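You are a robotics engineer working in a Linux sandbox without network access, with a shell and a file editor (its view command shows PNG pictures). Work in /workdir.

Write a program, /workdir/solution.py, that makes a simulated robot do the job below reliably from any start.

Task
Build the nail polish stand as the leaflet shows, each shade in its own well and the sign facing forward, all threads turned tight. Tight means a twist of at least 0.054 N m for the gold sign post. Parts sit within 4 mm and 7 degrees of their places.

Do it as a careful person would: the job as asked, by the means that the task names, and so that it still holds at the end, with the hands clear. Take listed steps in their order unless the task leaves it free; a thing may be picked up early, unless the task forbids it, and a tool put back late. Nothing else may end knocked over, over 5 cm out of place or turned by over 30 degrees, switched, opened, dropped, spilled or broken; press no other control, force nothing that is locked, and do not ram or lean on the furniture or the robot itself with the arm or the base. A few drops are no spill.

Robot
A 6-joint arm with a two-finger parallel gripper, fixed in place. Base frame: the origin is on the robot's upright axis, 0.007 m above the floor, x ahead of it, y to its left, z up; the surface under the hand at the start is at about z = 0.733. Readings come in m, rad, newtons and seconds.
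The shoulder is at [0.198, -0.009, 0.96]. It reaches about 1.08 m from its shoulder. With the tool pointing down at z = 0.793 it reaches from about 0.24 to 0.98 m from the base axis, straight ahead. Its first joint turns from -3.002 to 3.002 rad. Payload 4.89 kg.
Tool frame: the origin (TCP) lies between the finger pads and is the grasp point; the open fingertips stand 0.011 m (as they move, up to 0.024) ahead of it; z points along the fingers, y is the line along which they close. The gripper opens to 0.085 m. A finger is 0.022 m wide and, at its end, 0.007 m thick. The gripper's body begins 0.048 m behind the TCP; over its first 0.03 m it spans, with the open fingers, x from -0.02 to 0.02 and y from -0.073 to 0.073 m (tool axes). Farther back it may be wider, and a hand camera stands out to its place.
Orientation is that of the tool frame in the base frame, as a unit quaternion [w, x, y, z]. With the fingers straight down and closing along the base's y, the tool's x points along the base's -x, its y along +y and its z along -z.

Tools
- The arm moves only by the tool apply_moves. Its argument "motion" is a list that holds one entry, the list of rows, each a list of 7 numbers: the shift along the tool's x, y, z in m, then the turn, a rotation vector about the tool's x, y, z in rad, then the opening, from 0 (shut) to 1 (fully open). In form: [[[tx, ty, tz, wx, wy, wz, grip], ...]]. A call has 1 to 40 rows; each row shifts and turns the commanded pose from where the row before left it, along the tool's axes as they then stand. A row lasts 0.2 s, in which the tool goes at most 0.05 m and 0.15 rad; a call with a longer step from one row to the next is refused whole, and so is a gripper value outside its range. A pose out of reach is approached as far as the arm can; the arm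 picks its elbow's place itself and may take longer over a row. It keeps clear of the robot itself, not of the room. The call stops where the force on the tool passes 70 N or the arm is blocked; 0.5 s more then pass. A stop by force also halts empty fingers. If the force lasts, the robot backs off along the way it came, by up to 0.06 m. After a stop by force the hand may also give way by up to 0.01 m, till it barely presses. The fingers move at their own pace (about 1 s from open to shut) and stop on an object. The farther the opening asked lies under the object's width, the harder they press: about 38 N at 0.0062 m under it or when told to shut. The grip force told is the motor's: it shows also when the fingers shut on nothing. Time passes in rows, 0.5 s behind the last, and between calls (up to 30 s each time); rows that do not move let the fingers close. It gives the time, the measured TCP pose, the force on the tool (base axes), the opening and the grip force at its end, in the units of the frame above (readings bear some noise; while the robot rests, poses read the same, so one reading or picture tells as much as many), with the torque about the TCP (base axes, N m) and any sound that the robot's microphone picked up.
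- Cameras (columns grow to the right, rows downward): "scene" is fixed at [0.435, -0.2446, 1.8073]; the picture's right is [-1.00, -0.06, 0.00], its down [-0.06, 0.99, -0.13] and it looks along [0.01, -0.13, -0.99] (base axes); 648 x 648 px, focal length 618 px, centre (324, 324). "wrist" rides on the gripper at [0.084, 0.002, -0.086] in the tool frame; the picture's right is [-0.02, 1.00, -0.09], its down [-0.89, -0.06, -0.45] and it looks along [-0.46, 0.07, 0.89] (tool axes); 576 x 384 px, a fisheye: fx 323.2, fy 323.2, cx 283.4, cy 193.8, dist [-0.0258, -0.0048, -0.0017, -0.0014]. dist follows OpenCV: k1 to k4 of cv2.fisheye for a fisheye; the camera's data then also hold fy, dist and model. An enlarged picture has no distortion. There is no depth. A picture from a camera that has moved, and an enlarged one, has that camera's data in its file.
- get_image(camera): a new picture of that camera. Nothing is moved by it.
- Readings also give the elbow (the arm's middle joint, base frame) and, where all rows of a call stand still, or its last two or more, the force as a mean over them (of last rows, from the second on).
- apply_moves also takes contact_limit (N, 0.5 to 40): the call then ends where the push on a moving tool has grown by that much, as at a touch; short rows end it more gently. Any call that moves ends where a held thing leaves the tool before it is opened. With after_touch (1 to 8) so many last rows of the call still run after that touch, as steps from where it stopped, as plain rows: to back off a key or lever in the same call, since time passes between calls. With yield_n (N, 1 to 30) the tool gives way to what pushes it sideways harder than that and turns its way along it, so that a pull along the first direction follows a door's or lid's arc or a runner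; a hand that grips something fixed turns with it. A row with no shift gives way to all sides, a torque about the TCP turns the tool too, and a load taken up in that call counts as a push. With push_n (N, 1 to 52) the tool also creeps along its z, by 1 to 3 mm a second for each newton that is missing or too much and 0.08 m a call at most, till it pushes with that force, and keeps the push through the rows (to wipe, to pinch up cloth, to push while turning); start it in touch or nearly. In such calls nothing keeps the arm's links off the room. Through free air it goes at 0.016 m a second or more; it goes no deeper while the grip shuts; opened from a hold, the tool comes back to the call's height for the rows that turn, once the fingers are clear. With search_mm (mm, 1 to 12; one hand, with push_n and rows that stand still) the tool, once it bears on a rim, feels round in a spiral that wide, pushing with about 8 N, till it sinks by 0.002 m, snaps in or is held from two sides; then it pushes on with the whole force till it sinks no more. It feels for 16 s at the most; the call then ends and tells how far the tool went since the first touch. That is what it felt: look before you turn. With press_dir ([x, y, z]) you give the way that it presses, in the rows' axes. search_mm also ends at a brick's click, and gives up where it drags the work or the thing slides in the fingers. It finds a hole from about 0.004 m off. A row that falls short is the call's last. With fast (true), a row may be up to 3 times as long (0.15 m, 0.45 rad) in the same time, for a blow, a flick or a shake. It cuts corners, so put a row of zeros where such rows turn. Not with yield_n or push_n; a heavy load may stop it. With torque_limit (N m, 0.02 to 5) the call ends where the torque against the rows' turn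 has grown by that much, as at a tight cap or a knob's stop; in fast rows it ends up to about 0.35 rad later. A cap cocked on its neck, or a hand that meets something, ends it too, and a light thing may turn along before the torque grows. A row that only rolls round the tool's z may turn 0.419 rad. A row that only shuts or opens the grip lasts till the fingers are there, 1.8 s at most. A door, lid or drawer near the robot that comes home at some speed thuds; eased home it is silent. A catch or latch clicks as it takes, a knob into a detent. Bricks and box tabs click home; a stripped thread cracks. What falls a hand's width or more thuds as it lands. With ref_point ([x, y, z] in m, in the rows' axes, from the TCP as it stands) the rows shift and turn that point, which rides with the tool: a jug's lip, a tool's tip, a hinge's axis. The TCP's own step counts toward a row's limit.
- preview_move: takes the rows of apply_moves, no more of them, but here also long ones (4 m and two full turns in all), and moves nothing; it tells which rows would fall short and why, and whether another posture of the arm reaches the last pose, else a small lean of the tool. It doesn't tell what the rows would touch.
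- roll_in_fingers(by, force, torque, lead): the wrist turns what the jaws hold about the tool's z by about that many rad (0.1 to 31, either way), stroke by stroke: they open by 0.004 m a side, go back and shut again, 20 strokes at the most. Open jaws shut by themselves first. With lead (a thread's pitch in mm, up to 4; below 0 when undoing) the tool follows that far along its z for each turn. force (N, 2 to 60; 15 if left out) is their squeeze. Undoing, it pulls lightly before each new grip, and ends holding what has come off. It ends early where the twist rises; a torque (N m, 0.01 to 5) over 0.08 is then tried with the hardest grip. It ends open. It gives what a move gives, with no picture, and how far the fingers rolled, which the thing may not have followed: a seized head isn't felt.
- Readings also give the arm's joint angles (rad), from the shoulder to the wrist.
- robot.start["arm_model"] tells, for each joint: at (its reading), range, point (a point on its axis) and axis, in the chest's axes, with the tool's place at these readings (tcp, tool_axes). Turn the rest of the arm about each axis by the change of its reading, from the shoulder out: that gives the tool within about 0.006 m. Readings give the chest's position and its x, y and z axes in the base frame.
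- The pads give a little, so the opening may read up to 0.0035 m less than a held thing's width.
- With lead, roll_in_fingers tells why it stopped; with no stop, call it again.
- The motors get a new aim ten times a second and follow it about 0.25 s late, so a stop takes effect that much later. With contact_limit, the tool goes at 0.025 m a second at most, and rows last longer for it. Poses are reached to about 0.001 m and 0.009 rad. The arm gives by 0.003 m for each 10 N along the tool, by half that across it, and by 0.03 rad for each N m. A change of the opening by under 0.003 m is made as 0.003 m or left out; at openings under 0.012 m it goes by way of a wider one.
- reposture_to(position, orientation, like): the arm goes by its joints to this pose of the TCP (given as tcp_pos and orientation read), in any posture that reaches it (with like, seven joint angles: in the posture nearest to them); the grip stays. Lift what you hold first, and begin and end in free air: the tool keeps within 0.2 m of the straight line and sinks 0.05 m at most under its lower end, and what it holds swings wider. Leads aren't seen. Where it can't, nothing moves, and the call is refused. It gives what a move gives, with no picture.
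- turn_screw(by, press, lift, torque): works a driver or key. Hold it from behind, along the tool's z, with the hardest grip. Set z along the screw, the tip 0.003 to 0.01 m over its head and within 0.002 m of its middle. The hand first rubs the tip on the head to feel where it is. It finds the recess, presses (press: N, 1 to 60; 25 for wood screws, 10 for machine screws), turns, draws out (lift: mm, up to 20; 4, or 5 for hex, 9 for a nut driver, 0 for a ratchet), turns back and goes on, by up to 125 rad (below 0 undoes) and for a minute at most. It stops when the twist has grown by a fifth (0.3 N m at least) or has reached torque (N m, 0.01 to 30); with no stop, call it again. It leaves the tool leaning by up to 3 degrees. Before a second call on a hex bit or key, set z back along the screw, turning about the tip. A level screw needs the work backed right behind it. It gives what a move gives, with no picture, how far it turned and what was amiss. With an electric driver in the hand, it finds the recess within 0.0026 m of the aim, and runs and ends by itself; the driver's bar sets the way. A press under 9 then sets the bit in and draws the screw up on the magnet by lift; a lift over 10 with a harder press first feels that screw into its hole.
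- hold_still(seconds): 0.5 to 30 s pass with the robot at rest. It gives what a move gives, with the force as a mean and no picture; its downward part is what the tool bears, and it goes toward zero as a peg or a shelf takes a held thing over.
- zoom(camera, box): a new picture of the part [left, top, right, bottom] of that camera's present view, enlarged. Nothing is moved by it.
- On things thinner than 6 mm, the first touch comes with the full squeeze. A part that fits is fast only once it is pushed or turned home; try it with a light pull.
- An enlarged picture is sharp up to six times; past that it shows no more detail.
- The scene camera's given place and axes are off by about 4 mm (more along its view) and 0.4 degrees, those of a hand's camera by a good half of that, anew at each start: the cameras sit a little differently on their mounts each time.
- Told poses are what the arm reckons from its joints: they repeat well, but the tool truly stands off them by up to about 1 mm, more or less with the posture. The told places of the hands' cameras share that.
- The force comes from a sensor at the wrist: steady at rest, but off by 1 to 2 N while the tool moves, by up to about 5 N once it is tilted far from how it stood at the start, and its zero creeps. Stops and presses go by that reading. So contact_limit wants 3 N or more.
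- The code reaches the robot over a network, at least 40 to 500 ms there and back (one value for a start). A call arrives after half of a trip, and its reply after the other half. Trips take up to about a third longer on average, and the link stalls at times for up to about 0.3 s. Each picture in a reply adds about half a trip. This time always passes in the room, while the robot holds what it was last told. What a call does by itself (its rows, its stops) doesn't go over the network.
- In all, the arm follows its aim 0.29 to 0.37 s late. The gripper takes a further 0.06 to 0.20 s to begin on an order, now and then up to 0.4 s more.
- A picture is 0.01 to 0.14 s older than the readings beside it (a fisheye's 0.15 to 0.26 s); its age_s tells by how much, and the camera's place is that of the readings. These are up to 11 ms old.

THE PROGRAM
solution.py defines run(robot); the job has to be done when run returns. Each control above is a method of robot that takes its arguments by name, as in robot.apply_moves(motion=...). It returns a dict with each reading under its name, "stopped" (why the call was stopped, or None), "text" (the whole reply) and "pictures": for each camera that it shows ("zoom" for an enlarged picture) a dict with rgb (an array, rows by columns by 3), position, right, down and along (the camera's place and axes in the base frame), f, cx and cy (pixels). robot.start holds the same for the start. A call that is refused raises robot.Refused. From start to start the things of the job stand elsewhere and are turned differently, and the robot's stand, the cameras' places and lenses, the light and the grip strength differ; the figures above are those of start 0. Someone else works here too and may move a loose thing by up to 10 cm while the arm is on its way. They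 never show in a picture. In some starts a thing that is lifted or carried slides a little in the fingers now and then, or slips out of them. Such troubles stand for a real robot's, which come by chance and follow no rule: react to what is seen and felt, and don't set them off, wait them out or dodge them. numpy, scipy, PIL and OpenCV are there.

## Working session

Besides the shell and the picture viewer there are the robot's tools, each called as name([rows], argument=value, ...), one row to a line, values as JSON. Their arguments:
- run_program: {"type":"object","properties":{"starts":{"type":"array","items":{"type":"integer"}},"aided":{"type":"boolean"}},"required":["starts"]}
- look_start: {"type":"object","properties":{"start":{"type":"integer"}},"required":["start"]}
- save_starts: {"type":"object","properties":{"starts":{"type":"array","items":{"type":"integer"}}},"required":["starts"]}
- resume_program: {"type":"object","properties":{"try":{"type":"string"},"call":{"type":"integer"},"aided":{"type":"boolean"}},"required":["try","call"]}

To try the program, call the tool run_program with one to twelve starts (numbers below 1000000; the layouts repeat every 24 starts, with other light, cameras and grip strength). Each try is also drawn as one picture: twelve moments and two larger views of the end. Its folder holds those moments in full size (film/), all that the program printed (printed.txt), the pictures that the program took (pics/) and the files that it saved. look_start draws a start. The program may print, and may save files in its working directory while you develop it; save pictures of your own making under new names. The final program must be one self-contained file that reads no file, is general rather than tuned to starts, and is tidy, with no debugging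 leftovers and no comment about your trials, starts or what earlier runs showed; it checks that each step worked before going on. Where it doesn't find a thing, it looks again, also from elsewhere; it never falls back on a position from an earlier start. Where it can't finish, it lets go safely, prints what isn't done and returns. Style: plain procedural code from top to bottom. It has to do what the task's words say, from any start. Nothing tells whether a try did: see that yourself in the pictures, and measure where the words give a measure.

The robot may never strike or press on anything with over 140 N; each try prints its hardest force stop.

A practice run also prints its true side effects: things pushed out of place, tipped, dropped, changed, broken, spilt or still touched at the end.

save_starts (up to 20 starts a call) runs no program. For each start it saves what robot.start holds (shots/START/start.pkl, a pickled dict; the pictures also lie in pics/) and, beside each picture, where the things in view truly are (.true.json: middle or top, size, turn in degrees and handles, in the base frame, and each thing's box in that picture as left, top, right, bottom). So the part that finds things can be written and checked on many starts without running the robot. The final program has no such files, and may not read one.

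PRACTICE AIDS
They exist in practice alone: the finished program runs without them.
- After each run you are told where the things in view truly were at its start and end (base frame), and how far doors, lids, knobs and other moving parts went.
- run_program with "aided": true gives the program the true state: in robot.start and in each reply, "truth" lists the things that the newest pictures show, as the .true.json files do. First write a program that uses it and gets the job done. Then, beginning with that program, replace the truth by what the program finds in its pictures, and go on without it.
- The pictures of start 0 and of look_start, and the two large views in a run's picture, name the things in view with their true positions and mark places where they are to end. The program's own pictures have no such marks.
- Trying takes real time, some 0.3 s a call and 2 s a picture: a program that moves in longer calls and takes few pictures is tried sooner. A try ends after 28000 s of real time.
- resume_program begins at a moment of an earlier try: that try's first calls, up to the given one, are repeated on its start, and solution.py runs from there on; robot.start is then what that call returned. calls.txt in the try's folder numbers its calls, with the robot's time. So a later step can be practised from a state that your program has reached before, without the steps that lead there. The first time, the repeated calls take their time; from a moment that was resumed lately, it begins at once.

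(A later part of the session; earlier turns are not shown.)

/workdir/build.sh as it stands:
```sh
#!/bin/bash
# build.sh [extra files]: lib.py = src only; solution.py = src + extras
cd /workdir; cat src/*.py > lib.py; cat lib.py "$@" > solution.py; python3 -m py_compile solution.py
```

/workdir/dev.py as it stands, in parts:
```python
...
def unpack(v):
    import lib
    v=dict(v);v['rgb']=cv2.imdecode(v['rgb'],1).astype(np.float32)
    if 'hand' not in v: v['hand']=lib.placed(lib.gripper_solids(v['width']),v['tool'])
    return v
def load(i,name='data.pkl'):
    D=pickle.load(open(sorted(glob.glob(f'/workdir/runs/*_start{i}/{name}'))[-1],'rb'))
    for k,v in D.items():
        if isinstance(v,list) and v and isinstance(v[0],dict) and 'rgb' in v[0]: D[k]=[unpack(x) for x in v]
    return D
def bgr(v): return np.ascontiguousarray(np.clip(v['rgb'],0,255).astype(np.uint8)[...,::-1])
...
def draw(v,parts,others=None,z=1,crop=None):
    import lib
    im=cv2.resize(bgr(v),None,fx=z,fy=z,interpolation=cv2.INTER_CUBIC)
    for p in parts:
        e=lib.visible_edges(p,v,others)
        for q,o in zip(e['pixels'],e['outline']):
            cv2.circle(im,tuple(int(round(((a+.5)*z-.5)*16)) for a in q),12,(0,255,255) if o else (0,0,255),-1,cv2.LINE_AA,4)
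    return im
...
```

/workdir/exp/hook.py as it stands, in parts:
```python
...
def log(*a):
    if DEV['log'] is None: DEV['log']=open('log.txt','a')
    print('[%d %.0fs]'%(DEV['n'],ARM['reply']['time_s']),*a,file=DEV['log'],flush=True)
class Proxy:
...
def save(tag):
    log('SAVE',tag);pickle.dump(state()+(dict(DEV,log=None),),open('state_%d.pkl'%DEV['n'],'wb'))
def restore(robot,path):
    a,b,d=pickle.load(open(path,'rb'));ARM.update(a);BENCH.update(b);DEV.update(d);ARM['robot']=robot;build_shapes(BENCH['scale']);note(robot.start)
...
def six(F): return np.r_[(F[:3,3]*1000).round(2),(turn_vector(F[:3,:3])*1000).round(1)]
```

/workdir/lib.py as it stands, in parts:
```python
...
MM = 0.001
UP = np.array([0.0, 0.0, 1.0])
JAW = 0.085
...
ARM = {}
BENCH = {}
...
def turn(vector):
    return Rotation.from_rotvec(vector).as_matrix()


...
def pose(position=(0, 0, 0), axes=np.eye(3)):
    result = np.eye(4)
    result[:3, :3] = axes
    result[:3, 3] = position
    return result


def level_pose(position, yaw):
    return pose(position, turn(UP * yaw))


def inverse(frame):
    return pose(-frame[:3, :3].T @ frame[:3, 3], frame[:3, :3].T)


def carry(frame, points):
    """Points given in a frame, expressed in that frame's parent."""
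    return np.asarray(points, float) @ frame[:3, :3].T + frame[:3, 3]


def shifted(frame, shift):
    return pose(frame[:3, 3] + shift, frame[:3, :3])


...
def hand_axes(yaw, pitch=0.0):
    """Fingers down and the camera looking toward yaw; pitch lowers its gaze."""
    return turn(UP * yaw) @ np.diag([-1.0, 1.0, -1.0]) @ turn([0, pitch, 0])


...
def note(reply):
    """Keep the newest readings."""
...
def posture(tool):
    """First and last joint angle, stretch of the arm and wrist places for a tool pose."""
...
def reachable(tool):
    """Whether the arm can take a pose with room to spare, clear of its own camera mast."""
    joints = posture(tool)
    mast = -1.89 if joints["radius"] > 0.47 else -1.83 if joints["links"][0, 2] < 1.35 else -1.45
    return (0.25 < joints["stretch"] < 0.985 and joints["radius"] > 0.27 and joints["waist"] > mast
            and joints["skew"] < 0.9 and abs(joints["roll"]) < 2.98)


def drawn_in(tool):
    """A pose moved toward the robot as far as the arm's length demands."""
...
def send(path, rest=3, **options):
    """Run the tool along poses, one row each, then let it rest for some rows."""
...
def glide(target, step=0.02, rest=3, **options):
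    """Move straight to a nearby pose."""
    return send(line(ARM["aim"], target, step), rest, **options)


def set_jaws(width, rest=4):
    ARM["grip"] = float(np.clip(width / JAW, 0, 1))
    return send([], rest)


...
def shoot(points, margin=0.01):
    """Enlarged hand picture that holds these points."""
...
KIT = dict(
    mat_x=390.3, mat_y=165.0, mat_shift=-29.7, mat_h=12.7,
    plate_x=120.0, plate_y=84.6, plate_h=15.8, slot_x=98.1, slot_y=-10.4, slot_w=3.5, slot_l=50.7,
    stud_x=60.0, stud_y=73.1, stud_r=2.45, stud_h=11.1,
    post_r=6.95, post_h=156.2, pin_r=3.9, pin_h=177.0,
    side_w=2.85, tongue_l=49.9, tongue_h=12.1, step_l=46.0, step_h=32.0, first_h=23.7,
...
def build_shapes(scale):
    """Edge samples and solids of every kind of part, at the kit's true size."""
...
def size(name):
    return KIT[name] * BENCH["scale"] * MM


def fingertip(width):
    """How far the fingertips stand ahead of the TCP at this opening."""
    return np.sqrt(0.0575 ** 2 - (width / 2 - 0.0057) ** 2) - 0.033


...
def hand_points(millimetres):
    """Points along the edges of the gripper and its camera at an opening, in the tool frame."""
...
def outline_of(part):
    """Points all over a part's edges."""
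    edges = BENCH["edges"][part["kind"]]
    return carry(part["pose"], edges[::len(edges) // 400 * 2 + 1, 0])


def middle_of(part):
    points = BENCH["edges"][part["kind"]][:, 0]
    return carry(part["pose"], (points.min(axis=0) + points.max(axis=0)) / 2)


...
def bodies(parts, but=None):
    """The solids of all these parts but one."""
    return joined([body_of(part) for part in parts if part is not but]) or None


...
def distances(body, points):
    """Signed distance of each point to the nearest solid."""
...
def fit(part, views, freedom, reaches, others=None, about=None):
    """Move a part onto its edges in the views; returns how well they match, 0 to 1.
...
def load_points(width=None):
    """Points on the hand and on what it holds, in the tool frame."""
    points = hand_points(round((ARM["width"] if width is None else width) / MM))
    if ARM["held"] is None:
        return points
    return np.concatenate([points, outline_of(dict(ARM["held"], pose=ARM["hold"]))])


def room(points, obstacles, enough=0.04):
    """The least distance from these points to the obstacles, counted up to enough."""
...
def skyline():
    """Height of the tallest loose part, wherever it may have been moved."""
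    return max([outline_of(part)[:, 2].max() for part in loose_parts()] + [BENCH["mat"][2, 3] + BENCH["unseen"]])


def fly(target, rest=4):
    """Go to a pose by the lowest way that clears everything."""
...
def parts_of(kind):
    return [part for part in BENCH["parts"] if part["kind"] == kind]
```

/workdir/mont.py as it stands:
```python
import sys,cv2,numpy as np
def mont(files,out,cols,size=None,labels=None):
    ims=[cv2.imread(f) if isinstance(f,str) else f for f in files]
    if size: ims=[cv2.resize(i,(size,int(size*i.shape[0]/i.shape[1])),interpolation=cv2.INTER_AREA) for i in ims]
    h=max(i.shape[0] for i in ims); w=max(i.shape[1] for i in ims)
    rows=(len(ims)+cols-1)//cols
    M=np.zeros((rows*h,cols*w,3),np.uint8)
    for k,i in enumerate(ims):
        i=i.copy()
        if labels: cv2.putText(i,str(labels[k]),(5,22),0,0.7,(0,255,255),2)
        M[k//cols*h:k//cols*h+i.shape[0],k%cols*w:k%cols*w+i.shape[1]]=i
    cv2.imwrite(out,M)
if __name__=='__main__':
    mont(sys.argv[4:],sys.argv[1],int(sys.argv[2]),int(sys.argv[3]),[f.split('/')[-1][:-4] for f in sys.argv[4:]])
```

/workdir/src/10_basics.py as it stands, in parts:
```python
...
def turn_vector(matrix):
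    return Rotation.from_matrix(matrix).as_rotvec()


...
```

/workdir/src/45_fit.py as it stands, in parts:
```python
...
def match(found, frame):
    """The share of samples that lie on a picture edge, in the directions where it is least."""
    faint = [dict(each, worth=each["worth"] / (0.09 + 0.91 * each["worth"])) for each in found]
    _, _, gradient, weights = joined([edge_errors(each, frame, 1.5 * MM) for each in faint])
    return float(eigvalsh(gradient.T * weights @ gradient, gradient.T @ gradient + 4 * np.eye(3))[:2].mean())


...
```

```bash
cd /workdir && cat > src/75_grasp.py <<'E'


# ------------------------------------------------------------ choosing a grasp

def grips(kind, upright):
    """Where a part can be held: point, closing directions, width, depth of the fingertips, cost."""
    k, quarter = KIT, np.pi / 2
    along_x, along_y, around = [quarter, -quarter], [0, np.pi], np.arange(24) * np.pi / 12
    face, board = (k["sign_front"] + k["sign_back"]) / 2, k["sign_back"] - k["sign_front"]
    if upright:
        return dict(
            post=[((0, 0, k["post_h"] - 22), around, 2 * k["post_r"], 8, 0)],
            bottle=[((0, 0, k["neck_h"] + 12), around, 2 * k["cap_r"], 8, 0)],
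            side=[((0, y, z), [yaw], 2 * k["side_w"], 8, cost + 0.3 * (yaw < 0))
                  for y, z, cost in ((8, 46, 0), (2, 58, 0.4), (40, 80, 0.6)) for yaw in along_x],
            rail=[((x, 0, 11), along_y, 2 * k["rail_y"], 8, abs(x) / 50) for x in (0, -22, 22, -44, 44)],
            sign=[((x, face, k["sign_h"] - 24), along_y, board, 8, abs(x) / 50) for x in (0, -25, 25)])[kind]
    return dict(
        post=[((0, 0, z), along_x, 2 * k["post_r"], 5.2, abs(z - 115) / 60) for z in (115, 140, 90)],
        bottle=[((0, 0, k["neck_h"] + 17), along_x, 2 * k["cap_r"], 9, 0)],
        side=[((0, row * k["step_l"], k["first_h"] + (row + 1) * k["step_h"] + 9), along_y, 2 * k["tab_l"], 1.7,
               0.3 * abs(row)) for row in (0, 1)],
        rail=[],
        sign=[((x, 0, k["socket_h"] / 2), along_x, 2 * k["socket_r"], 5.5, 0)
              for x in (-k["stud_x"], k["stud_x"])])[kind]


def grasps_on(part):
    """Every grasp of a part as it rests, the plainest first; hold is its pose in the tool frame."""
    upward = part["pose"][2, :3]
    up = np.sign(upward) * (np.abs(upward) == np.abs(upward).max())
    found = []
    for point, yaws, width, depth, cost in grips(part["kind"], up[2] > 0):
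        point, width = np.array(point) * BENCH["scale"] * MM, width * BENCH["scale"] * MM
        for yaw in yaws:
            closing = hand_axes(yaw)[:, 1]
            for pitch in np.arange(-7, 8) * 0.15 if abs(closing @ up) < 0.01 else []:
                axes = np.column_stack([np.cross(up, closing), closing, -up]) @ turn([0, pitch, 0])
                corner = axes @ [-11 * MM * np.clip(pitch / 0.6, -1, 1), 0, fingertip(width)]
                tool = pose(point - up * depth * BENCH["scale"] * MM - corner, axes)
                found.append(dict(hold=inverse(tool), width=width, cost=cost + abs(pitch)))
    return sorted(found, key=lambda grasp: grasp["cost"])


def awkwardness(part, frame, hold, width):
    """How tight it is to bring the open hand down round a part at this pose; infinite if too tight."""
    tool = frame @ inverse(hold)
    if tool[2, 2] > -0.45 or not (reachable(tool) and reachable(shifted(tool, UP * 0.07))):
        return np.inf
    hand = carry(tool, hand_points(round(width / MM)))
    if room(hand, bodies([dict(part, pose=frame)] + parts_of("mat")), 0.004) < 0.7 * MM:
        return np.inf
    joints = posture(tool)
    others = bodies([each for each in BENCH["parts"] if each["kind"] != "mat"], part)
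    gap = min(room(hand + UP * rise, others, 0.015) for rise in (0, 0.015, 0.04))
    gap = min(gap, distances(bodies(BENCH["parts"]), joints["links"]).min() - 0.07)
    if gap < 1.5 * MM:
        return np.inf
    return (1.5 * MM / gap - 0.1 + 0.01 * joints["roll"] ** 2 + 0.3 * (abs(joints["roll"]) > 2.85)
            + 8 * max(0, joints["stretch"] - 0.96) + 0.3 * joints["skew"])


def plan_move(part, seats, lean, grasps):
    """The easiest grasp that takes a part to one of these poses, the tool leaning no more than lean there."""
    best, known = dict(total=np.inf), {}
    for grasp in grasps:
        if grasp["cost"] >= best["total"]:
            break
        for spare, worry in ((0.016, 0), (0.009, 0.1), (0.005, 0.4)):
            total = grasp["cost"] + worry
            ends = [seat for seat in seats if (seat @ inverse(grasp["hold"]))[2, 2] < -np.cos(lean)]
            if ends and total < best["total"]:
                total += awkwardness(part, part["pose"], grasp["hold"], grasp["width"] + spare)
            for seat in ends if total < best["total"] else []:
                key = tuple((seat @ inverse(grasp["hold"])).round(4).ravel())
                if key not in known:
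                    known[key] = awkwardness(part, seat, grasp["hold"], grasp["width"] + 0.007)
                if total + known[key] < best["total"]:
                    best = dict(grasp, total=total + known[key], open=grasp["width"] + spare, seat=seat)
    return best if best["total"] < np.inf else None


def alike(kind, frame):
    """The poses in which a part looks the same as in this one."""
    count = dict(post=24, bottle=24, rail=2).get(kind, 1)
    return [frame @ level_pose([0, 0, 0], 2 * np.pi * step / count) for step in range(count)]
E
cat > src/80_handle.py <<'E'


# --------------------------------------------------------------- handling parts

def above(tool, width=None):
    """A pose raised until the hand and its load are over every loose part."""
    return drawn_in(shifted(tool, UP * max(0.03, skyline() + 0.02 - carry(tool, load_points(width))[:, 2].min())))


def glance(part, freedom, reaches=(0.006, 0.003, 0.002)):
    """Refit a part in one picture from where the hand is; returns the fitted copy."""
    seen = dict(part)
    seen["match"] = fit(seen, [shoot(outline_of(part), 0.012)], freedom, reaches,
                        bodies(BENCH["parts"], part), pose(middle_of(part)))
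    return seen


def measure_hold(reaches=(0.006, 0.003, 0.0015)):
    """Fit the held part's pose in the fingers; returns the picture."""
    part = ARM["held"]
    part["pose"] = ARM["tool"] @ ARM["hold"]
    view = shoot(outline_of(part), 0.012)
    part["pose"] = view["tool"] @ ARM["hold"]
    part["match"] = fit(part, [view], [0.002, 0.001, 0.002, 0.01, 0.05, 0.01], reaches, None, view["tool"])
    ARM["hold"] = inverse(view["tool"]) @ part["pose"]
    return view
E
cat > exp/e2.py <<'E'
def rep(tag):
    r=ARM['reply'];log(tag,'err',six(inverse(ARM['aim'])@ARM['tool']),'z',r['tcp_pos'][2],'F',r['wrist_force'],'T',r['ft_torque'],'w',r['grip_width'],r['grasp_force'])
def run(robot):
    robot=Proxy(robot);restore(robot,'/workdir/runs/012_start0/state_82.pkl')
    plate=BENCH['plate']
    for end,part in zip((-1,1),parts_of('post')[::-1]):
        local=pose([end*size('stud_x'),size('stud_y'),0]);t=time.time()
        plan=plan_move(part,alike('post',plate['pose']@local),.05,grasps_on(part));log('plan',time.time()-t,plan['total'],plan['open'])
        tool=part['pose']@inverse(plan['hold']);ARM['grip']=plan['open']/JAW
        fly(above(tool,plan['open']));rep('hover')
        seen=glance(part,[.01,.01,0,0,0,0]);log('glance',seen['match'],six(inverse(tool)@seen['pose']@inverse(plan['hold'])));part.update(seen)
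        tool=part['pose']@inverse(plan['hold']);glide(above(tool),rest=0)
        glide(tool,contact_limit=6);rep('down')
        seen=glance(part,[.01,.01,0,0,0,0]);log('glance',seen['match'],six(inverse(tool)@seen['pose']@inverse(plan['hold'])))
        ARM['hold']=inverse(ARM['tool'])@seen['pose'];log('expected',six(ARM['hold']@inverse(plan['hold'])))
        set_jaws(0);rep('shut');ARM['held']=part
        glide(shifted(ARM['aim'],UP*.04));rep('lift')
        measure_hold();log('hold',part['match'],six(ARM['hold']@inverse(plan['hold'])))
        seat=plan['seat'];local=inverse(plate['pose'])@seat
        fly(shifted(seat,UP*.025)@inverse(ARM['hold']));rep('over')
        measure_hold();log('hold',part['match'],six(ARM['hold']@inverse(plan['hold'])))
        seen=glance(plate,[.01,.01,.001,0,0,.02]);log('plate',seen['match'],six(inverse(plate['pose'])@seen['pose']));plate.update(seen)
        seat=plate['pose']@local
        T=shifted(seat,UP*.014)@inverse(ARM['hold']);glide(T,rest=4);log('tip err',six(inverse(seat)@ARM['tool']@ARM['hold']))
        shoot(seat[:3,3]+[0,0,.01],.03);save('overstud')
        glide(shifted(seat,-UP*.002)@inverse(ARM['hold']),step=.002,contact_limit=4);rep('touch');log('tip',six(inverse(seat)@ARM['tool']@ARM['hold']))
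        send([],3);rep('rest');shoot(seat[:3,3]+[0,0,.01],.03);save('touched')
        for k in range(4):
            note(robot.roll_in_fingers(by=25,force=15,torque=.075,lead=.8));rep('roll');ARM['aim']=ARM['tool']
            shoot(seat[:3,3]+[0,0,.01],.03)
            if ARM['reply']['stopped']: break
        ARM['held']=None;part.update(pose=seat,built=True);set_jaws(.035);glide(shifted(ARM['aim'],UP*.07))
E
./build.sh exp/hook.py exp/e2.py; cat >> dev.py <<'E'
def last(i): return sorted(glob.glob(f'/workdir/runs/*_start{i}')+glob.glob(f'/workdir/runs/*_start{i}_*'))[-1]
def getview(d,n): return unpack(pickle.load(open(f'{d}/views/{n}.pkl','rb')))
E
cat > sv.py <<'E'
# sv.py start_or_dir first last [cols size overlay]
from dev import *
import lib
a=sys.argv;d=a[1] if '/' in a[1] else last(a[1])
ns=sorted(int(os.path.basename(f)[:-4]) for f in glob.glob(d+'/views/*.pkl'))
ns=[int(x) for x in a[2].split(',')] if ',' in a[2] else [n for n in ns if int(a[2])<=n<=int(a[3])]
ims=[]
for n in ns:
    v=getview(d,n);lib.build_shapes(v['scale']);ims.append(draw(v,[p for p in v['parts'] if p['kind']!='mat']) if len(a)>6 else bgr(v))
mont(ims,'tmp/a.png',int(a[4]) if len(a)>4 else 4,int(a[5]) if len(a)>5 else 400,ns)
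E
cat > lg <<'E'
#!/bin/bash
cat $(ls -d /workdir/runs/*_start$1 /workdir/runs/*_start$1_* 2>/dev/null | sort | tail -1)/log.txt
E
chmod +x lg
```

```text
(no output)
```

resume_program(try="012_start0", call=82)

```text
start 0: the program ran to its end; ended at 399 s after 42 calls; force stops 0; side effects: none; picture: runs/013_start0/film.png
truly, at the start (base frame, m): pink stepped side middle [0.247, -0.529, 0.796], turned -75.0 degrees; pink stepped side middle [0.273, -0.571, 0.796], turned -70.0 degrees; cream bottle rail middle [0.199, -0.35, 0.754], turned 19.0 degrees; cream bottle rail middle [0.207, -0.41, 0.754], turned 20.0 degrees; cream bottle rail middle [0.211, -0.472, 0.754], turned -161.0 degrees; red nail polish middle [0.396, -0.285, 0.781], turned -175.0 degrees; orange nail polish middle [0.844, -0.289, 0.769], turned 8.0 degrees; yellow nail polish middle [0.467, -0.251, 0.781], turned 84.0 degrees; pink nail polish middle [0.693, -0.288, 0.781], turned -172.0 degrees; green nail polish middle [0.847, -0.378, 0.781], turned -120.0 degrees; teal nail polish middle [0.508, -0.277, 0.781], turned 3.0 degrees; blue nail polish middle [0.814, -0.394, 0.781], turned 96.0 degrees; purple nail polish middle [0.338, -0.302, 0.781], turned -162.0 degrees; white nail polish middle [0.755, -0.383, 0.781], turned 161.0 degrees; grey nail polish middle [0.626, -0.214, 0.781], turned 138.0 degrees; brown nail polish middle [0.749, -0.187, 0.781], turned -100.0 degrees
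truly, at the end (base frame, m): pink stepped side middle [0.247, -0.529, 0.796], turned -75.0 degrees; pink stepped side middle [0.273, -0.571, 0.796], turned -70.0 degrees; cream bottle rail middle [0.199, -0.35, 0.754], turned 19.0 degrees; cream bottle rail middle [0.207, -0.41, 0.754], turned 20.0 degrees; cream bottle rail middle [0.211, -0.472, 0.754], turned -161.0 degrees; red nail polish middle [0.396, -0.285, 0.781], turned -175.0 degrees; orange nail polish middle [0.844, -0.289, 0.769], turned 8.0 degrees; yellow nail polish middle [0.467, -0.251, 0.781], turned 84.0 degrees; pink nail polish middle [0.693, -0.288, 0.781], turned -172.0 degrees; green nail polish middle [0.847, -0.378, 0.781], turned -120.0 degrees; teal nail polish middle [0.508, -0.277, 0.781], turned 3.0 degrees; blue nail polish middle [0.814, -0.394, 0.781], turned 96.0 degrees; purple nail polish middle [0.338, -0.302, 0.781], turned -162.0 degrees; white nail polish middle [0.755, -0.383, 0.781], turned 161.0 degrees; grey nail polish middle [0.626, -0.214, 0.781], turned 138.0 degrees; brown nail polish middle [0.749, -0.187, 0.781], turned -100.0 degrees
```

```bash
cd /workdir && ls runs | tail -2; ./lg 0; python3 sv.py 0 82 112 4 450
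```

```text
012_start17
013_start0
[82 207s] plan 0.07304692268371582 0.00014872331053772305 0.029593830039000332
[83 214s] hover err [ 0.05 -0.28 -0.11 -2.1  -0.1  -0.7 ] z 0.9626 F [0.5, 0.1, -0.2] T [-0.01, 0.08, -0.01] w 0.0291 0.0
[84 214s] glance 0.3919339736340682 [-0.14  0.02 -0.   -0.    0.   -0.  ]
[86 220s] down err [ 0.02 -0.53 -0.36 -2.1  -0.1  -0.7 ] z 0.894 F [-0.2, 0.5, 0.4] T [-0.08, -0.03, 0.0] w 0.0291 0.0
[87 220s] glance 0.4608200343069513 [-0.49  0.15 -0.    0.    0.    0.  ]
[87 220s] expected [-0.52  0.85  0.48  2.8   0.1   0.9 ]
[88 222s] shut err [ 0.09 -0.39 -0.35  2.7   0.1  -0.5 ] z 0.8941 F [0.3, 0.2, -0.1] T [-0.04, 0.0, 0.0] w 0.0136 37.6
[89 224s] lift err [ 0.21 -0.21  0.19  2.    0.1  -0.4 ] z 0.9335 F [0.0, 0.3, -1.3] T [-0.04, -0.01, -0.01] w 0.0136 37.6
[90 224s] hold 0.47339667065061974 [-0.47 -0.03  0.44 -4.1   1.2   1.  ]
[91 233s] over err [-1.06  0.43  0.61 -1.2  -1.8   2.6 ] z 0.9337 F [0.0, 0.6, -0.1] T [-0.09, 0.0, 0.0] w 0.0136 38.2
[92 233s] hold 0.46743904983901335 [-0.6  -0.06  0.55 -3.3   0.9   1.  ]
[93 233s] plate 0.8660535825503697 [-0.23 -0.6   0.13 -0.   -0.   -0.3 ]
[94 235s] tip err [ 0.86  0.52 13.85  2.1  -2.1  -3.2 ]
[95 235s] SAVE overstud
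[96 235s] apply_moves {'contact_limit': 4} wrist_force: [0.3, 0.1, 0.5]|ft_torque: [-0.03, 0.04, 0.0]|grip_width: 0.0136|stopped in row 9: the force on the tool changed by as much as was asked; the commanded pose now lies on the row's line, as far along as the tool got
[96 237s] touch err [ 0.  0. -0. -0. -0. -0.] z 0.9136 F [0.3, 0.1, 0.5] T [-0.03, 0.04, 0.0] w 0.0136 38.0
[96 237s] tip [ 1.26  0.61  3.85  2.1  -2.1  -3.2 ]
[97 239s] rest err [-0.04 -0.03  0.   -0.   -0.   -0.  ] z 0.9136 F [0.4, 0.2, 0.2] T [-0.03, 0.05, 0.01] w 0.0136 38.0
[98 239s] SAVE touched
[99 239s] roll_in_fingers {'by': 25, 'force': 15, 'torque': 0.075, 'lead': 0.8} wrist_force: [0.4, 0.2, -0.3]|mean force: [0.3, 0.11, -0.36]|ft_torque: [-0.02, 0.06, 0.0]|grip_width: 0.0216|fingers rolled: 18.326|strokes: 7
[99 304s] roll err [  -0.74   -0.22    1.9     0.8    15.6  2609.3 ] z 0.9117 F [0.4, 0.2, -0.3] T [-0.02, 0.06, 0.0] w 0.0216 0.1
[101 304s] roll_in_fingers {'by': 25, 'force': 15, 'torque': 0.075, 'lead': 0.8} wrist_force: [0.9, -0.4, -0.3]|mean force: [0.85, -0.22, -0.24]|ft_torque: [0.06, 0.13, 0.01]|grip_width: 0.0211|fingers rolled: 5.341|strokes: 4|stopped: the twist at the wrist rose to the torque asked for
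[101 340s] roll err [   -0.13     0.18     0.2     -1.3     -4.2  -1031.9 ] z 0.9115 F [0.9, -0.4, -0.3] T [0.06, 0.13, 0.01] w 0.0211 0.1
[104 345s] plan 0.08471846580505371 0.0001423016127028367 0.029593830039000332
[105 350s] hover err [-1.05  0.95 -0.47 -1.1   1.1   0.2 ] z 0.963 F [0.4, -0.2, 0.0] T [0.04, 0.06, 0.02] w 0.0291 0.1
[106 350s] glance 0.40822676988881257 [-0.32 -0.14 -0.   -0.    0.   -0.  ]
[108 356s] down err [-0.81  0.38 -0.27 -1.1   1.1   0.2 ] z 0.8938 F [0.5, -0.5, 0.3] T [0.06, 0.07, 0.0] w 0.0291 0.1
[109 356s] glance 0.46375868559209954 [-0.07  0.07 -0.   -0.    0.   -0.  ]
[109 356s] expected [ 1.   -0.43  0.36  1.4  -1.4  -0.3 ]
[110 358s] shut err [-0.6   0.28 -0.28 -0.8   0.8   0.2 ] z 0.8939 F [0.7, -0.4, 0.1] T [0.04, 0.1, 0.0] w 0.0136 38.1
[111 360s] lift err [-0.23  0.29  0.09 -0.6   0.6   0.1 ] z 0.9335 F [0.1, -0.4, -1.2] T [0.06, 0.01, -0.01] w 0.0136 38.4
[112 360s] hold 0.470951398425554 [ 0.94  0.09  0.23  4.1  -0.6  -0.3 ]
[113 367s] over err [ 0.51  0.1   0.77  3.4  -2.5  -1.7 ] z 0.9334 F [0.7, 0.1, -0.4] T [-0.02, 0.1, 0.02] w 0.0136 37.7
[114 367s] hold 0.4739654119046636 [ 0.91  0.08  0.26  3.   -1.5  -0.3 ]
[115 367s] plate 0.2759825018351353 [-0.22 -0.87 -0.1   0.   -0.   12.5 ]
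[116 369s] tip err [ 0.61 -0.36 13.14  0.6  -5.5   2.6 ]
[117 369s] SAVE overstud
[118 369s] apply_moves {'contact_limit': 4} wrist_force: [0.0, 0.0, 0.5]|ft_torque: [0.01, 0.01, 0.0]|grip_width: 0.0136|stopped in row 11: the force on the tool changed by as much as was asked; the commanded pose now lies on the row's line, as far along as the tool got
[118 372s] touch err [ 0.  0.  0.  0. -0. -0.] z 0.9096 F [0.0, 0.0, 0.5] T [0.01, 0.01, 0.0] w 0.0136 37.9
[118 372s] tip [ 0.83 -0.13  0.24  0.6  -5.5   2.6 ]
[119 373s] rest err [ 0.  0.  0.  0. -0. -0.] z 0.9096 F [0.1, 0.0, 0.3] T [-0.01, 0.05, 0.0] w 0.0136 37.7
[120 373s] SAVE touched
[121 373s] roll_in_fingers {'by': 25, 'force': 15, 'torque': 0.075, 'lead': 0.8} wrist_force: [0.0, -0.5, 0.0]|mean force: [0.03, -0.49, 0.01]|ft_torque: [0.06, 0.0, -0.01]|grip_width: 0.0|fingers rolled: 2.618|strokes: 2|stopped: the grip shut on nothing
[121 394s] roll err [   0.47   -0.79    3.     -7.3     4.6  -525.2 ] z 0.9066 F [0.0, -0.5, 0.0] T [0.06, 0.0, -0.01] w 0.0 30.7
```

```bash
cd /workdir && python3 sv.py 0 84,90,95,98,100,102,114,115,117,120,122 0 4 450
```

```text
(no output)
```

View /workdir/tmp/a.png

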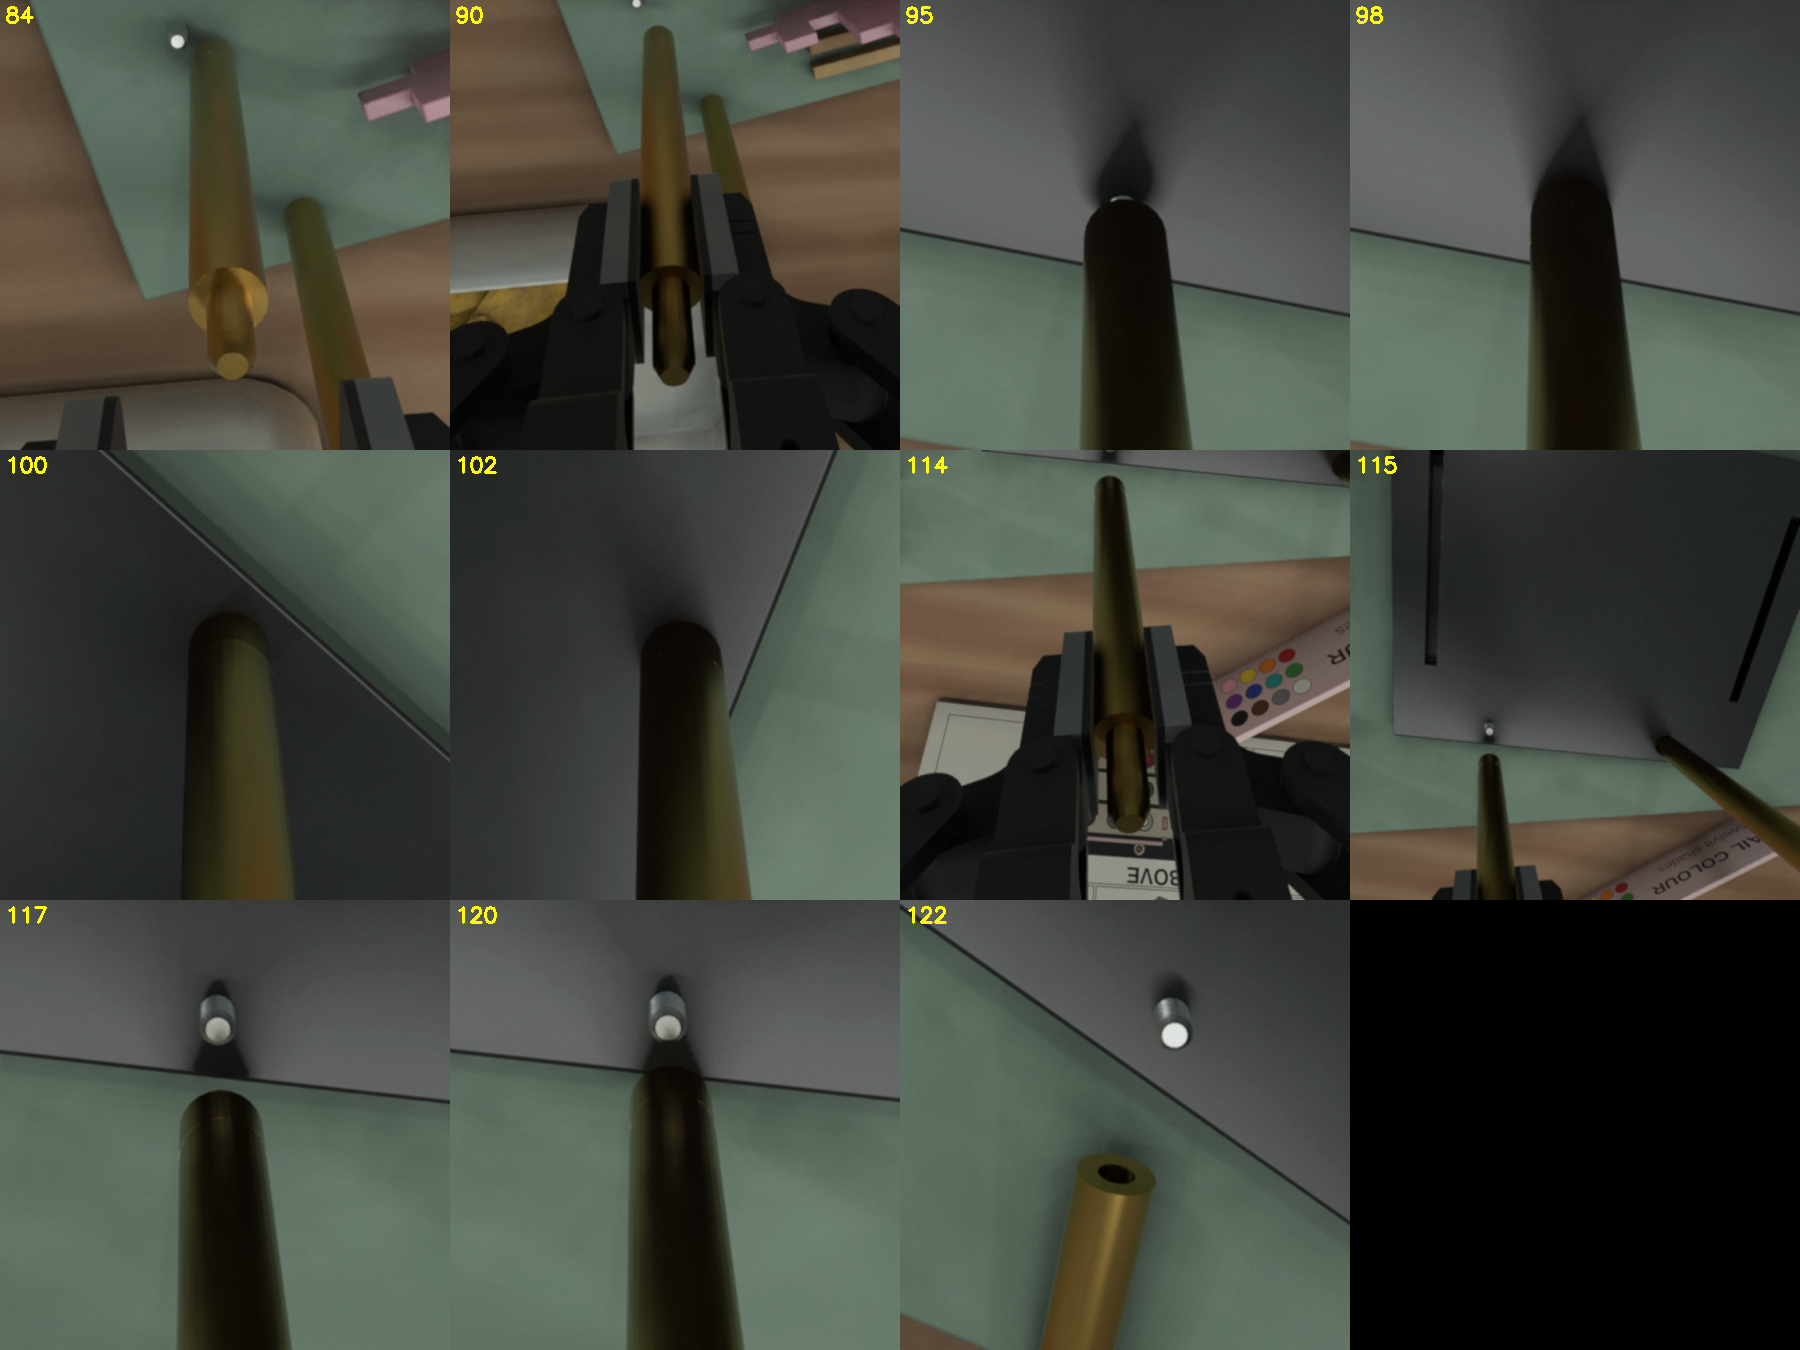

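```bash
cd /workdir && python3 - <<'E'
p='/workdir/src/45_fit.py';s=open(p).read()
s=s.replace('''    return float(eigvalsh(gradient.T * weights @ gradient, gradient.T @ gradient + 4 * np.eye(3))[:2].mean())
''','''    shares = eigvalsh(gradient.T * weights @ gradient, gradient.T @ gradient + 1e-6 * np.eye(3))
    return float(shares[:2].mean() * len(weights) / (len(weights) + 6))
''')
open(p,'w').write(s)
E
./build.sh exp/hook.py exp/e2.py; cat > tmp/t2.py <<'E'
import sys;sys.path.insert(0,'/workdir')
from ba import *
d=last(0);ims=[]
for n in (98,100,102,115):
    v=getview(d,n);build_shapes(v['scale']);p=dict(v['parts'][0]);P0=p['pose'];ims.append(draw(v,[p]))
    if n==115:
        print(fit(p,[v],[.03,.03,0,0,0,.2],[.03,.03,.02,.01,.004,.002]));S=pose([-size('stud_x'),size('stud_y'),0]);M=inverse(P0@S)@p['pose']@S;print(M[:3,3]*1000,turn_vector(M[:3,:3]),(inverse(P0)@p['pose'])[:3,3]*1000)
mont(ims,'tmp/a.png',4,450)
E
python3 tmp/t2.py; ls runs/013_start0
```

```text
0.8464290347185423
[0.4664 0.5512 0.    ] [-0.     0.    -0.153] [-11.1109  -7.5544   0.    ]
calls.txt
film
film.png
log.txt
pics
printed.txt
solution.py
state_117.pkl
state_120.pkl
state_95.pkl
state_98.pkl
views
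```

View /workdir/tmp/a.png

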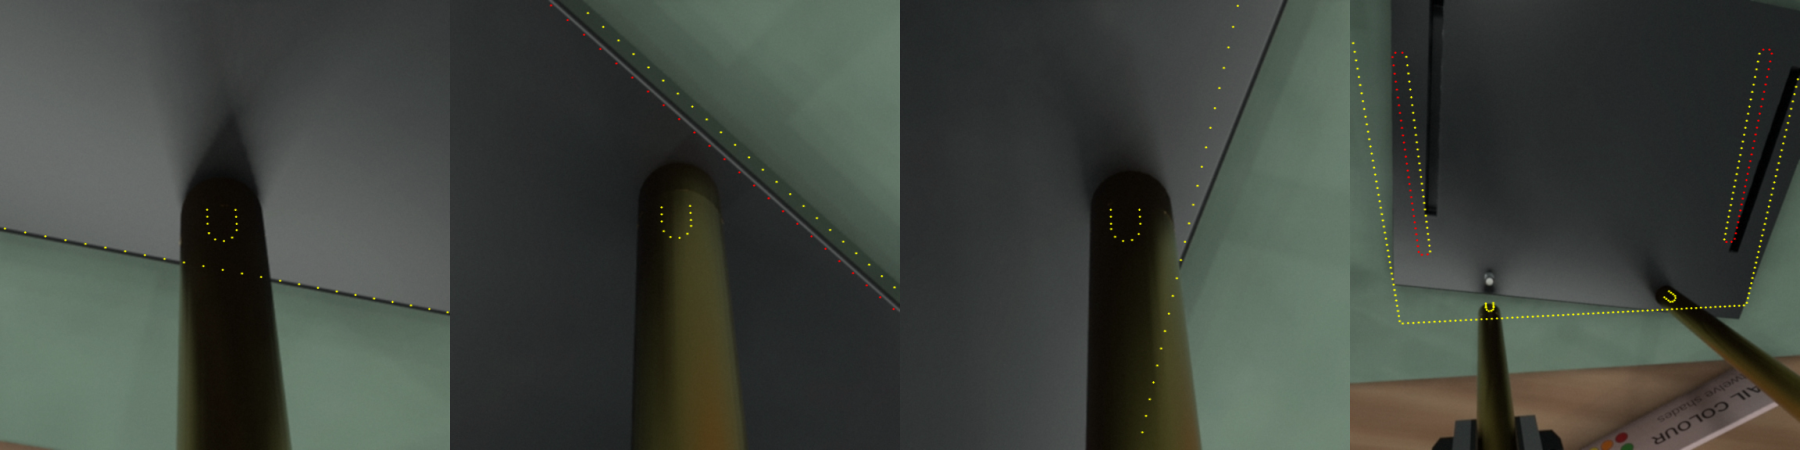

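```bash
cd /workdir && sed -n '96,100p' runs/013_start0/calls.txt; cat > exp/e3.py <<'E'
def rep(tag):
    r=ARM['reply'];log(tag,'z',r['tcp_pos'][2],'F',r['wrist_force'],'T',r['ft_torque'],'w',r['grip_width'],r['grasp_force'],'j6',r['joint angles'][-1])
def chk():
    p=dict(BENCH['plate']);q=fit(p,[shoot(outline_of(p))],[.03,.03,0,0,0,.2],[.02,.01,.004,.002],bodies([ARM['held']]));log('plate',q,six(inverse(BENCH['plate']['pose'])@p['pose']))
def run(robot):
    robot=Proxy(robot);restore(robot,'/workdir/runs/013_start0/state_98.pkl');rep('start');chk()
    for k in range(3):
        note(robot.roll_in_fingers(by=25,force=4,torque=.025,lead=.8));rep('roll');ARM['aim']=ARM['tool'];chk()
        if ARM['reply']['stopped']: break
    save('snug')
    set_jaws(0);rep('shut')
    for k in range(16):
        note(robot.apply_moves(motion=[[[0,0,0,0,0,.01,0]]*2+[[0]*7]]));rep('turn')
        if k%4==3: chk()
E
./build.sh exp/hook.py exp/e3.py
```

```text
96 237.3 s apply_moves
97 238.7 s apply_moves
98 238.8 s zoom
99 303.5 s roll_in_fingers
100 303.5 s zoom
```

resume_program(try="013_start0", call=98)

```text
start 0: the program ran to its end; ended at 369 s after 26 calls; force stops 0; side effects: stand post0 is still touched; picture: runs/014_start0/film.png
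truly, at the start (base frame, m): pink stepped side middle [0.247, -0.529, 0.796], turned -75.0 degrees; pink stepped side middle [0.273, -0.571, 0.796], turned -70.0 degrees; cream bottle rail middle [0.199, -0.35, 0.754], turned 19.0 degrees; cream bottle rail middle [0.207, -0.41, 0.754], turned 20.0 degrees; cream bottle rail middle [0.211, -0.472, 0.754], turned -161.0 degrees; red nail polish middle [0.396, -0.285, 0.781], turned -175.0 degrees; orange nail polish middle [0.844, -0.289, 0.769], turned 8.0 degrees; yellow nail polish middle [0.467, -0.251, 0.781], turned 84.0 degrees; pink nail polish middle [0.693, -0.288, 0.781], turned -172.0 degrees; green nail polish middle [0.847, -0.378, 0.781], turned -120.0 degrees; teal nail polish middle [0.508, -0.277, 0.781], turned 3.0 degrees; blue nail polish middle [0.814, -0.394, 0.781], turned 96.0 degrees; purple nail polish middle [0.338, -0.302, 0.781], turned -162.0 degrees; white nail polish middle [0.755, -0.383, 0.781], turned 161.0 degrees; grey nail polish middle [0.626, -0.214, 0.781], turned 138.0 degrees; brown nail polish middle [0.749, -0.187, 0.781], turned -100.0 degrees
truly, at the end (base frame, m): pink stepped side middle [0.247, -0.529, 0.796], turned -75.0 degrees; pink stepped side middle [0.273, -0.571, 0.796], turned -70.0 degrees; cream bottle rail middle [0.199, -0.35, 0.754], turned 19.0 degrees; cream bottle rail middle [0.207, -0.41, 0.754], turned 20.0 degrees; cream bottle rail middle [0.211, -0.472, 0.754], turned -161.0 degrees; red nail polish middle [0.396, -0.285, 0.781], turned -175.0 degrees; orange nail polish middle [0.844, -0.289, 0.769], turned 8.0 degrees; yellow nail polish middle [0.467, -0.251, 0.781], turned 84.0 degrees; pink nail polish middle [0.693, -0.288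, 0.781], turned -172.0 degrees; green nail polish middle [0.847, -0.378, 0.781], turned -120.0 degrees; teal nail polish middle [0.508, -0.277, 0.781], turned 3.0 degrees; blue nail polish middle [0.814, -0.394, 0.781], turned 96.0 degrees; purple nail polish middle [0.338, -0.302, 0.781], turned -162.0 degrees; white nail polish middle [0.755, -0.383, 0.781], turned 161.0 degrees; grey nail polish middle [0.626, -0.214, 0.781], turned 138.0 degrees; brown nail polish middle [0.749, -0.187, 0.781], turned -100.0 degrees
```

```bash
cd /workdir && ./lg 0
```

```text
[98 239s] start z 0.9137 F [0.4, 0.2, 0.0] T [-0.03, 0.07, 0.0] w 0.0136 38.0 j6 0.037
[99 239s] plate 0.8801720872526378 [ 0.2   0.44 -0.    0.   -0.    5.3 ]
[100 239s] roll_in_fingers {'by': 25, 'force': 4, 'torque': 0.025, 'lead': 0.8} wrist_force: [0.8, 0.1, -0.7]|mean force: [0.48, 0.02, -0.65]|ft_torque: [-0.01, 0.12, -0.01]|grip_width: 0.0216|fingers rolled: 18.326|strokes: 7
[100 308s] roll z 0.9115 F [0.8, 0.1, -0.7] T [-0.01, 0.12, -0.01] w 0.0216 0.0 j6 2.648
[101 308s] plate 0.8665142155553079 [-0.34  0.16  0.   -0.    0.    4.7 ]
[102 308s] roll_in_fingers {'by': 25, 'force': 4, 'torque': 0.025, 'lead': 0.8} wrist_force: [0.1, -0.1, -0.4]|mean force: [0.27, -0.11, -0.38]|ft_torque: [0.02, 0.03, -0.01]|grip_width: 0.0211|fingers rolled: 5.655|strokes: 4|stopped: the twist at the wrist rose to the torque asked for
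[102 345s] roll z 0.9112 F [0.1, -0.1, -0.4] T [0.02, 0.03, -0.01] w 0.0211 0.0 j6 1.126
[103 345s] plate 0.856857151345323 [ 0.37 -0.27 -0.    0.    0.    3.9 ]
[103 345s] SAVE snug
[104 347s] shut z 0.9112 F [0.4, -0.1, -0.3] T [0.02, 0.05, -0.01] w 0.0136 37.3 j6 1.126
[105 348s] turn z 0.9112 F [0.6, 0.1, -0.6] T [0.01, 0.08, 0.02] w 0.0136 37.7 j6 1.143
[106 350s] turn z 0.9112 F [0.5, -0.1, -0.2] T [0.02, 0.09, 0.02] w 0.0136 37.6 j6 1.164
[107 351s] turn z 0.9112 F [0.5, -0.2, -0.4] T [0.02, 0.09, 0.03] w 0.0136 37.6 j6 1.185
[108 352s] turn z 0.9112 F [0.5, -0.1, -0.3] T [0.02, 0.08, 0.04] w 0.0136 38.3 j6 1.203
[109 352s] plate 0.8485286081377575 [ 0.3  -0.27 -0.    0.    0.    3.7 ]
[110 354s] turn z 0.9112 F [0.4, 0.0, -0.3] T [-0.02, 0.05, 0.05] w 0.0136 37.8 j6 1.223
[111 355s] turn z 0.9112 F [0.6, -0.1, -0.5] T [0.01, 0.08, 0.05] w 0.0136 38.1 j6 1.244
[112 357s] turn z 0.9112 F [0.3, -0.1, -0.5] T [0.03, 0.06, 0.05] w 0.0136 37.7 j6 1.262
[113 358s] turn z 0.9112 F [0.4, 0.2, -0.2] T [-0.02, 0.09, 0.06] w 0.0136 38.3 j6 1.283
[114 358s] plate 0.8635241419974203 [ 0.22 -0.03 -0.    0.    0.    3.2 ]
[115 360s] turn z 0.9112 F [0.4, 0.3, -0.3] T [-0.02, 0.08, 0.05] w 0.0136 37.9 j6 1.304
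[116 361s] turn z 0.9112 F [0.2, 0.2, 0.0] T [-0.02, 0.05, 0.05] w 0.0136 37.4 j6 1.325
[117 362s] turn z 0.9112 F [0.0, -0.1, -0.3] T [0.02, 0.01, 0.07] w 0.0136 37.5 j6 1.346
[118 364s] turn z 0.9112 F [0.5, 0.1, -0.6] T [0.0, 0.1, 0.06] w 0.0136 37.6 j6 1.361
[119 364s] plate 0.8841084316011365 [-0.02 -0.26 -0.    0.    0.    2.5 ]
[120 365s] turn z 0.9112 F [0.7, 0.1, -0.6] T [-0.01, 0.12, 0.07] w 0.0136 38.1 j6 1.382
[121 367s] turn z 0.9112 F [0.2, 0.5, -0.2] T [-0.06, 0.05, 0.06] w 0.0136 37.8 j6 1.405
[122 368s] turn z 0.9112 F [0.1, 0.2, -0.6] T [-0.02, 0.06, 0.05] w 0.0136 37.5 j6 1.422
[123 369s] turn z 0.9112 F [0.7, -0.2, -0.4] T [0.02, 0.13, 0.06] w 0.0136 36.9 j6 1.443
[124 369s] plate 0.8865681007204287 [ 0.39 -0.16 -0.    0.    0.    1.7 ]
```

```bash
cd /workdir && python3 - <<'E'
s=open('exp/e3.py').read()
s=s[:s.index('def run')]+'''def run(robot):
    robot=Proxy(robot);restore(robot,'/workdir/runs/014_start0/state_103.pkl');rep('start')
    def mark(): shoot(carry(ARM['tool']@ARM['hold'],[0,0,.165]),.012)
    for lim in (.06,.08,.1,.12,.15,.2):
        set_jaws(0);rep('shut')
        note(robot.apply_moves(motion=[[[0,0,0,0,0,.015,0]]*20],torque_limit=lim));rep('turn %.2f'%lim);chk();mark()
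        set_jaws(.022)
'''
open('exp/e3.py','w').write(s)
E
./build.sh exp/hook.py exp/e3.py
```

```text
(no output)
```

resume_program(try="014_start0", call=103)

```text
start 0: the program ran to its end; ended at 387 s after 30 calls; force stops 0; side effects: the hand isn't clear of stand post0; picture: runs/015_start0/film.png
truly, at the start (base frame, m): pink stepped side middle [0.247, -0.529, 0.796], turned -75.0 degrees; pink stepped side middle [0.273, -0.571, 0.796], turned -70.0 degrees; cream bottle rail middle [0.199, -0.35, 0.754], turned 19.0 degrees; cream bottle rail middle [0.207, -0.41, 0.754], turned 20.0 degrees; cream bottle rail middle [0.211, -0.472, 0.754], turned -161.0 degrees; red nail polish middle [0.396, -0.285, 0.781], turned -175.0 degrees; orange nail polish middle [0.844, -0.289, 0.769], turned 8.0 degrees; yellow nail polish middle [0.467, -0.251, 0.781], turned 84.0 degrees; pink nail polish middle [0.693, -0.288, 0.781], turned -172.0 degrees; green nail polish middle [0.847, -0.378, 0.781], turned -120.0 degrees; teal nail polish middle [0.508, -0.277, 0.781], turned 3.0 degrees; blue nail polish middle [0.814, -0.394, 0.781], turned 96.0 degrees; purple nail polish middle [0.338, -0.302, 0.781], turned -162.0 degrees; white nail polish middle [0.755, -0.383, 0.781], turned 161.0 degrees; grey nail polish middle [0.626, -0.214, 0.781], turned 138.0 degrees; brown nail polish middle [0.749, -0.187, 0.781], turned -100.0 degrees
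truly, at the end (base frame, m): pink stepped side middle [0.247, -0.529, 0.796], turned -75.0 degrees; pink stepped side middle [0.273, -0.571, 0.796], turned -70.0 degrees; cream bottle rail middle [0.199, -0.35, 0.754], turned 19.0 degrees; cream bottle rail middle [0.207, -0.41, 0.754], turned 20.0 degrees; cream bottle rail middle [0.211, -0.472, 0.754], turned -161.0 degrees; red nail polish middle [0.396, -0.285, 0.781], turned -175.0 degrees; orange nail polish middle [0.844, -0.289, 0.769], turned 8.0 degrees; yellow nail polish middle [0.467, -0.251, 0.781], turned 84.0 degrees; pink nail polish middle [0.693, -0.288, 0.781], turned -172.0 degrees; green nail polish middle [0.847, -0.378, 0.781], turned -120.0 degrees; teal nail polish middle [0.508, -0.277, 0.781], turned 3.0 degrees; blue nail polish middle [0.814, -0.394, 0.781], turned 96.0 degrees; purple nail polish middle [0.338, -0.302, 0.781], turned -162.0 degrees; white nail polish middle [0.755, -0.383, 0.781], turned 161.0 degrees; grey nail polish middle [0.626, -0.214, 0.781], turned 138.0 degrees; brown nail polish middle [0.749, -0.187, 0.781], turned -100.0 degrees
```

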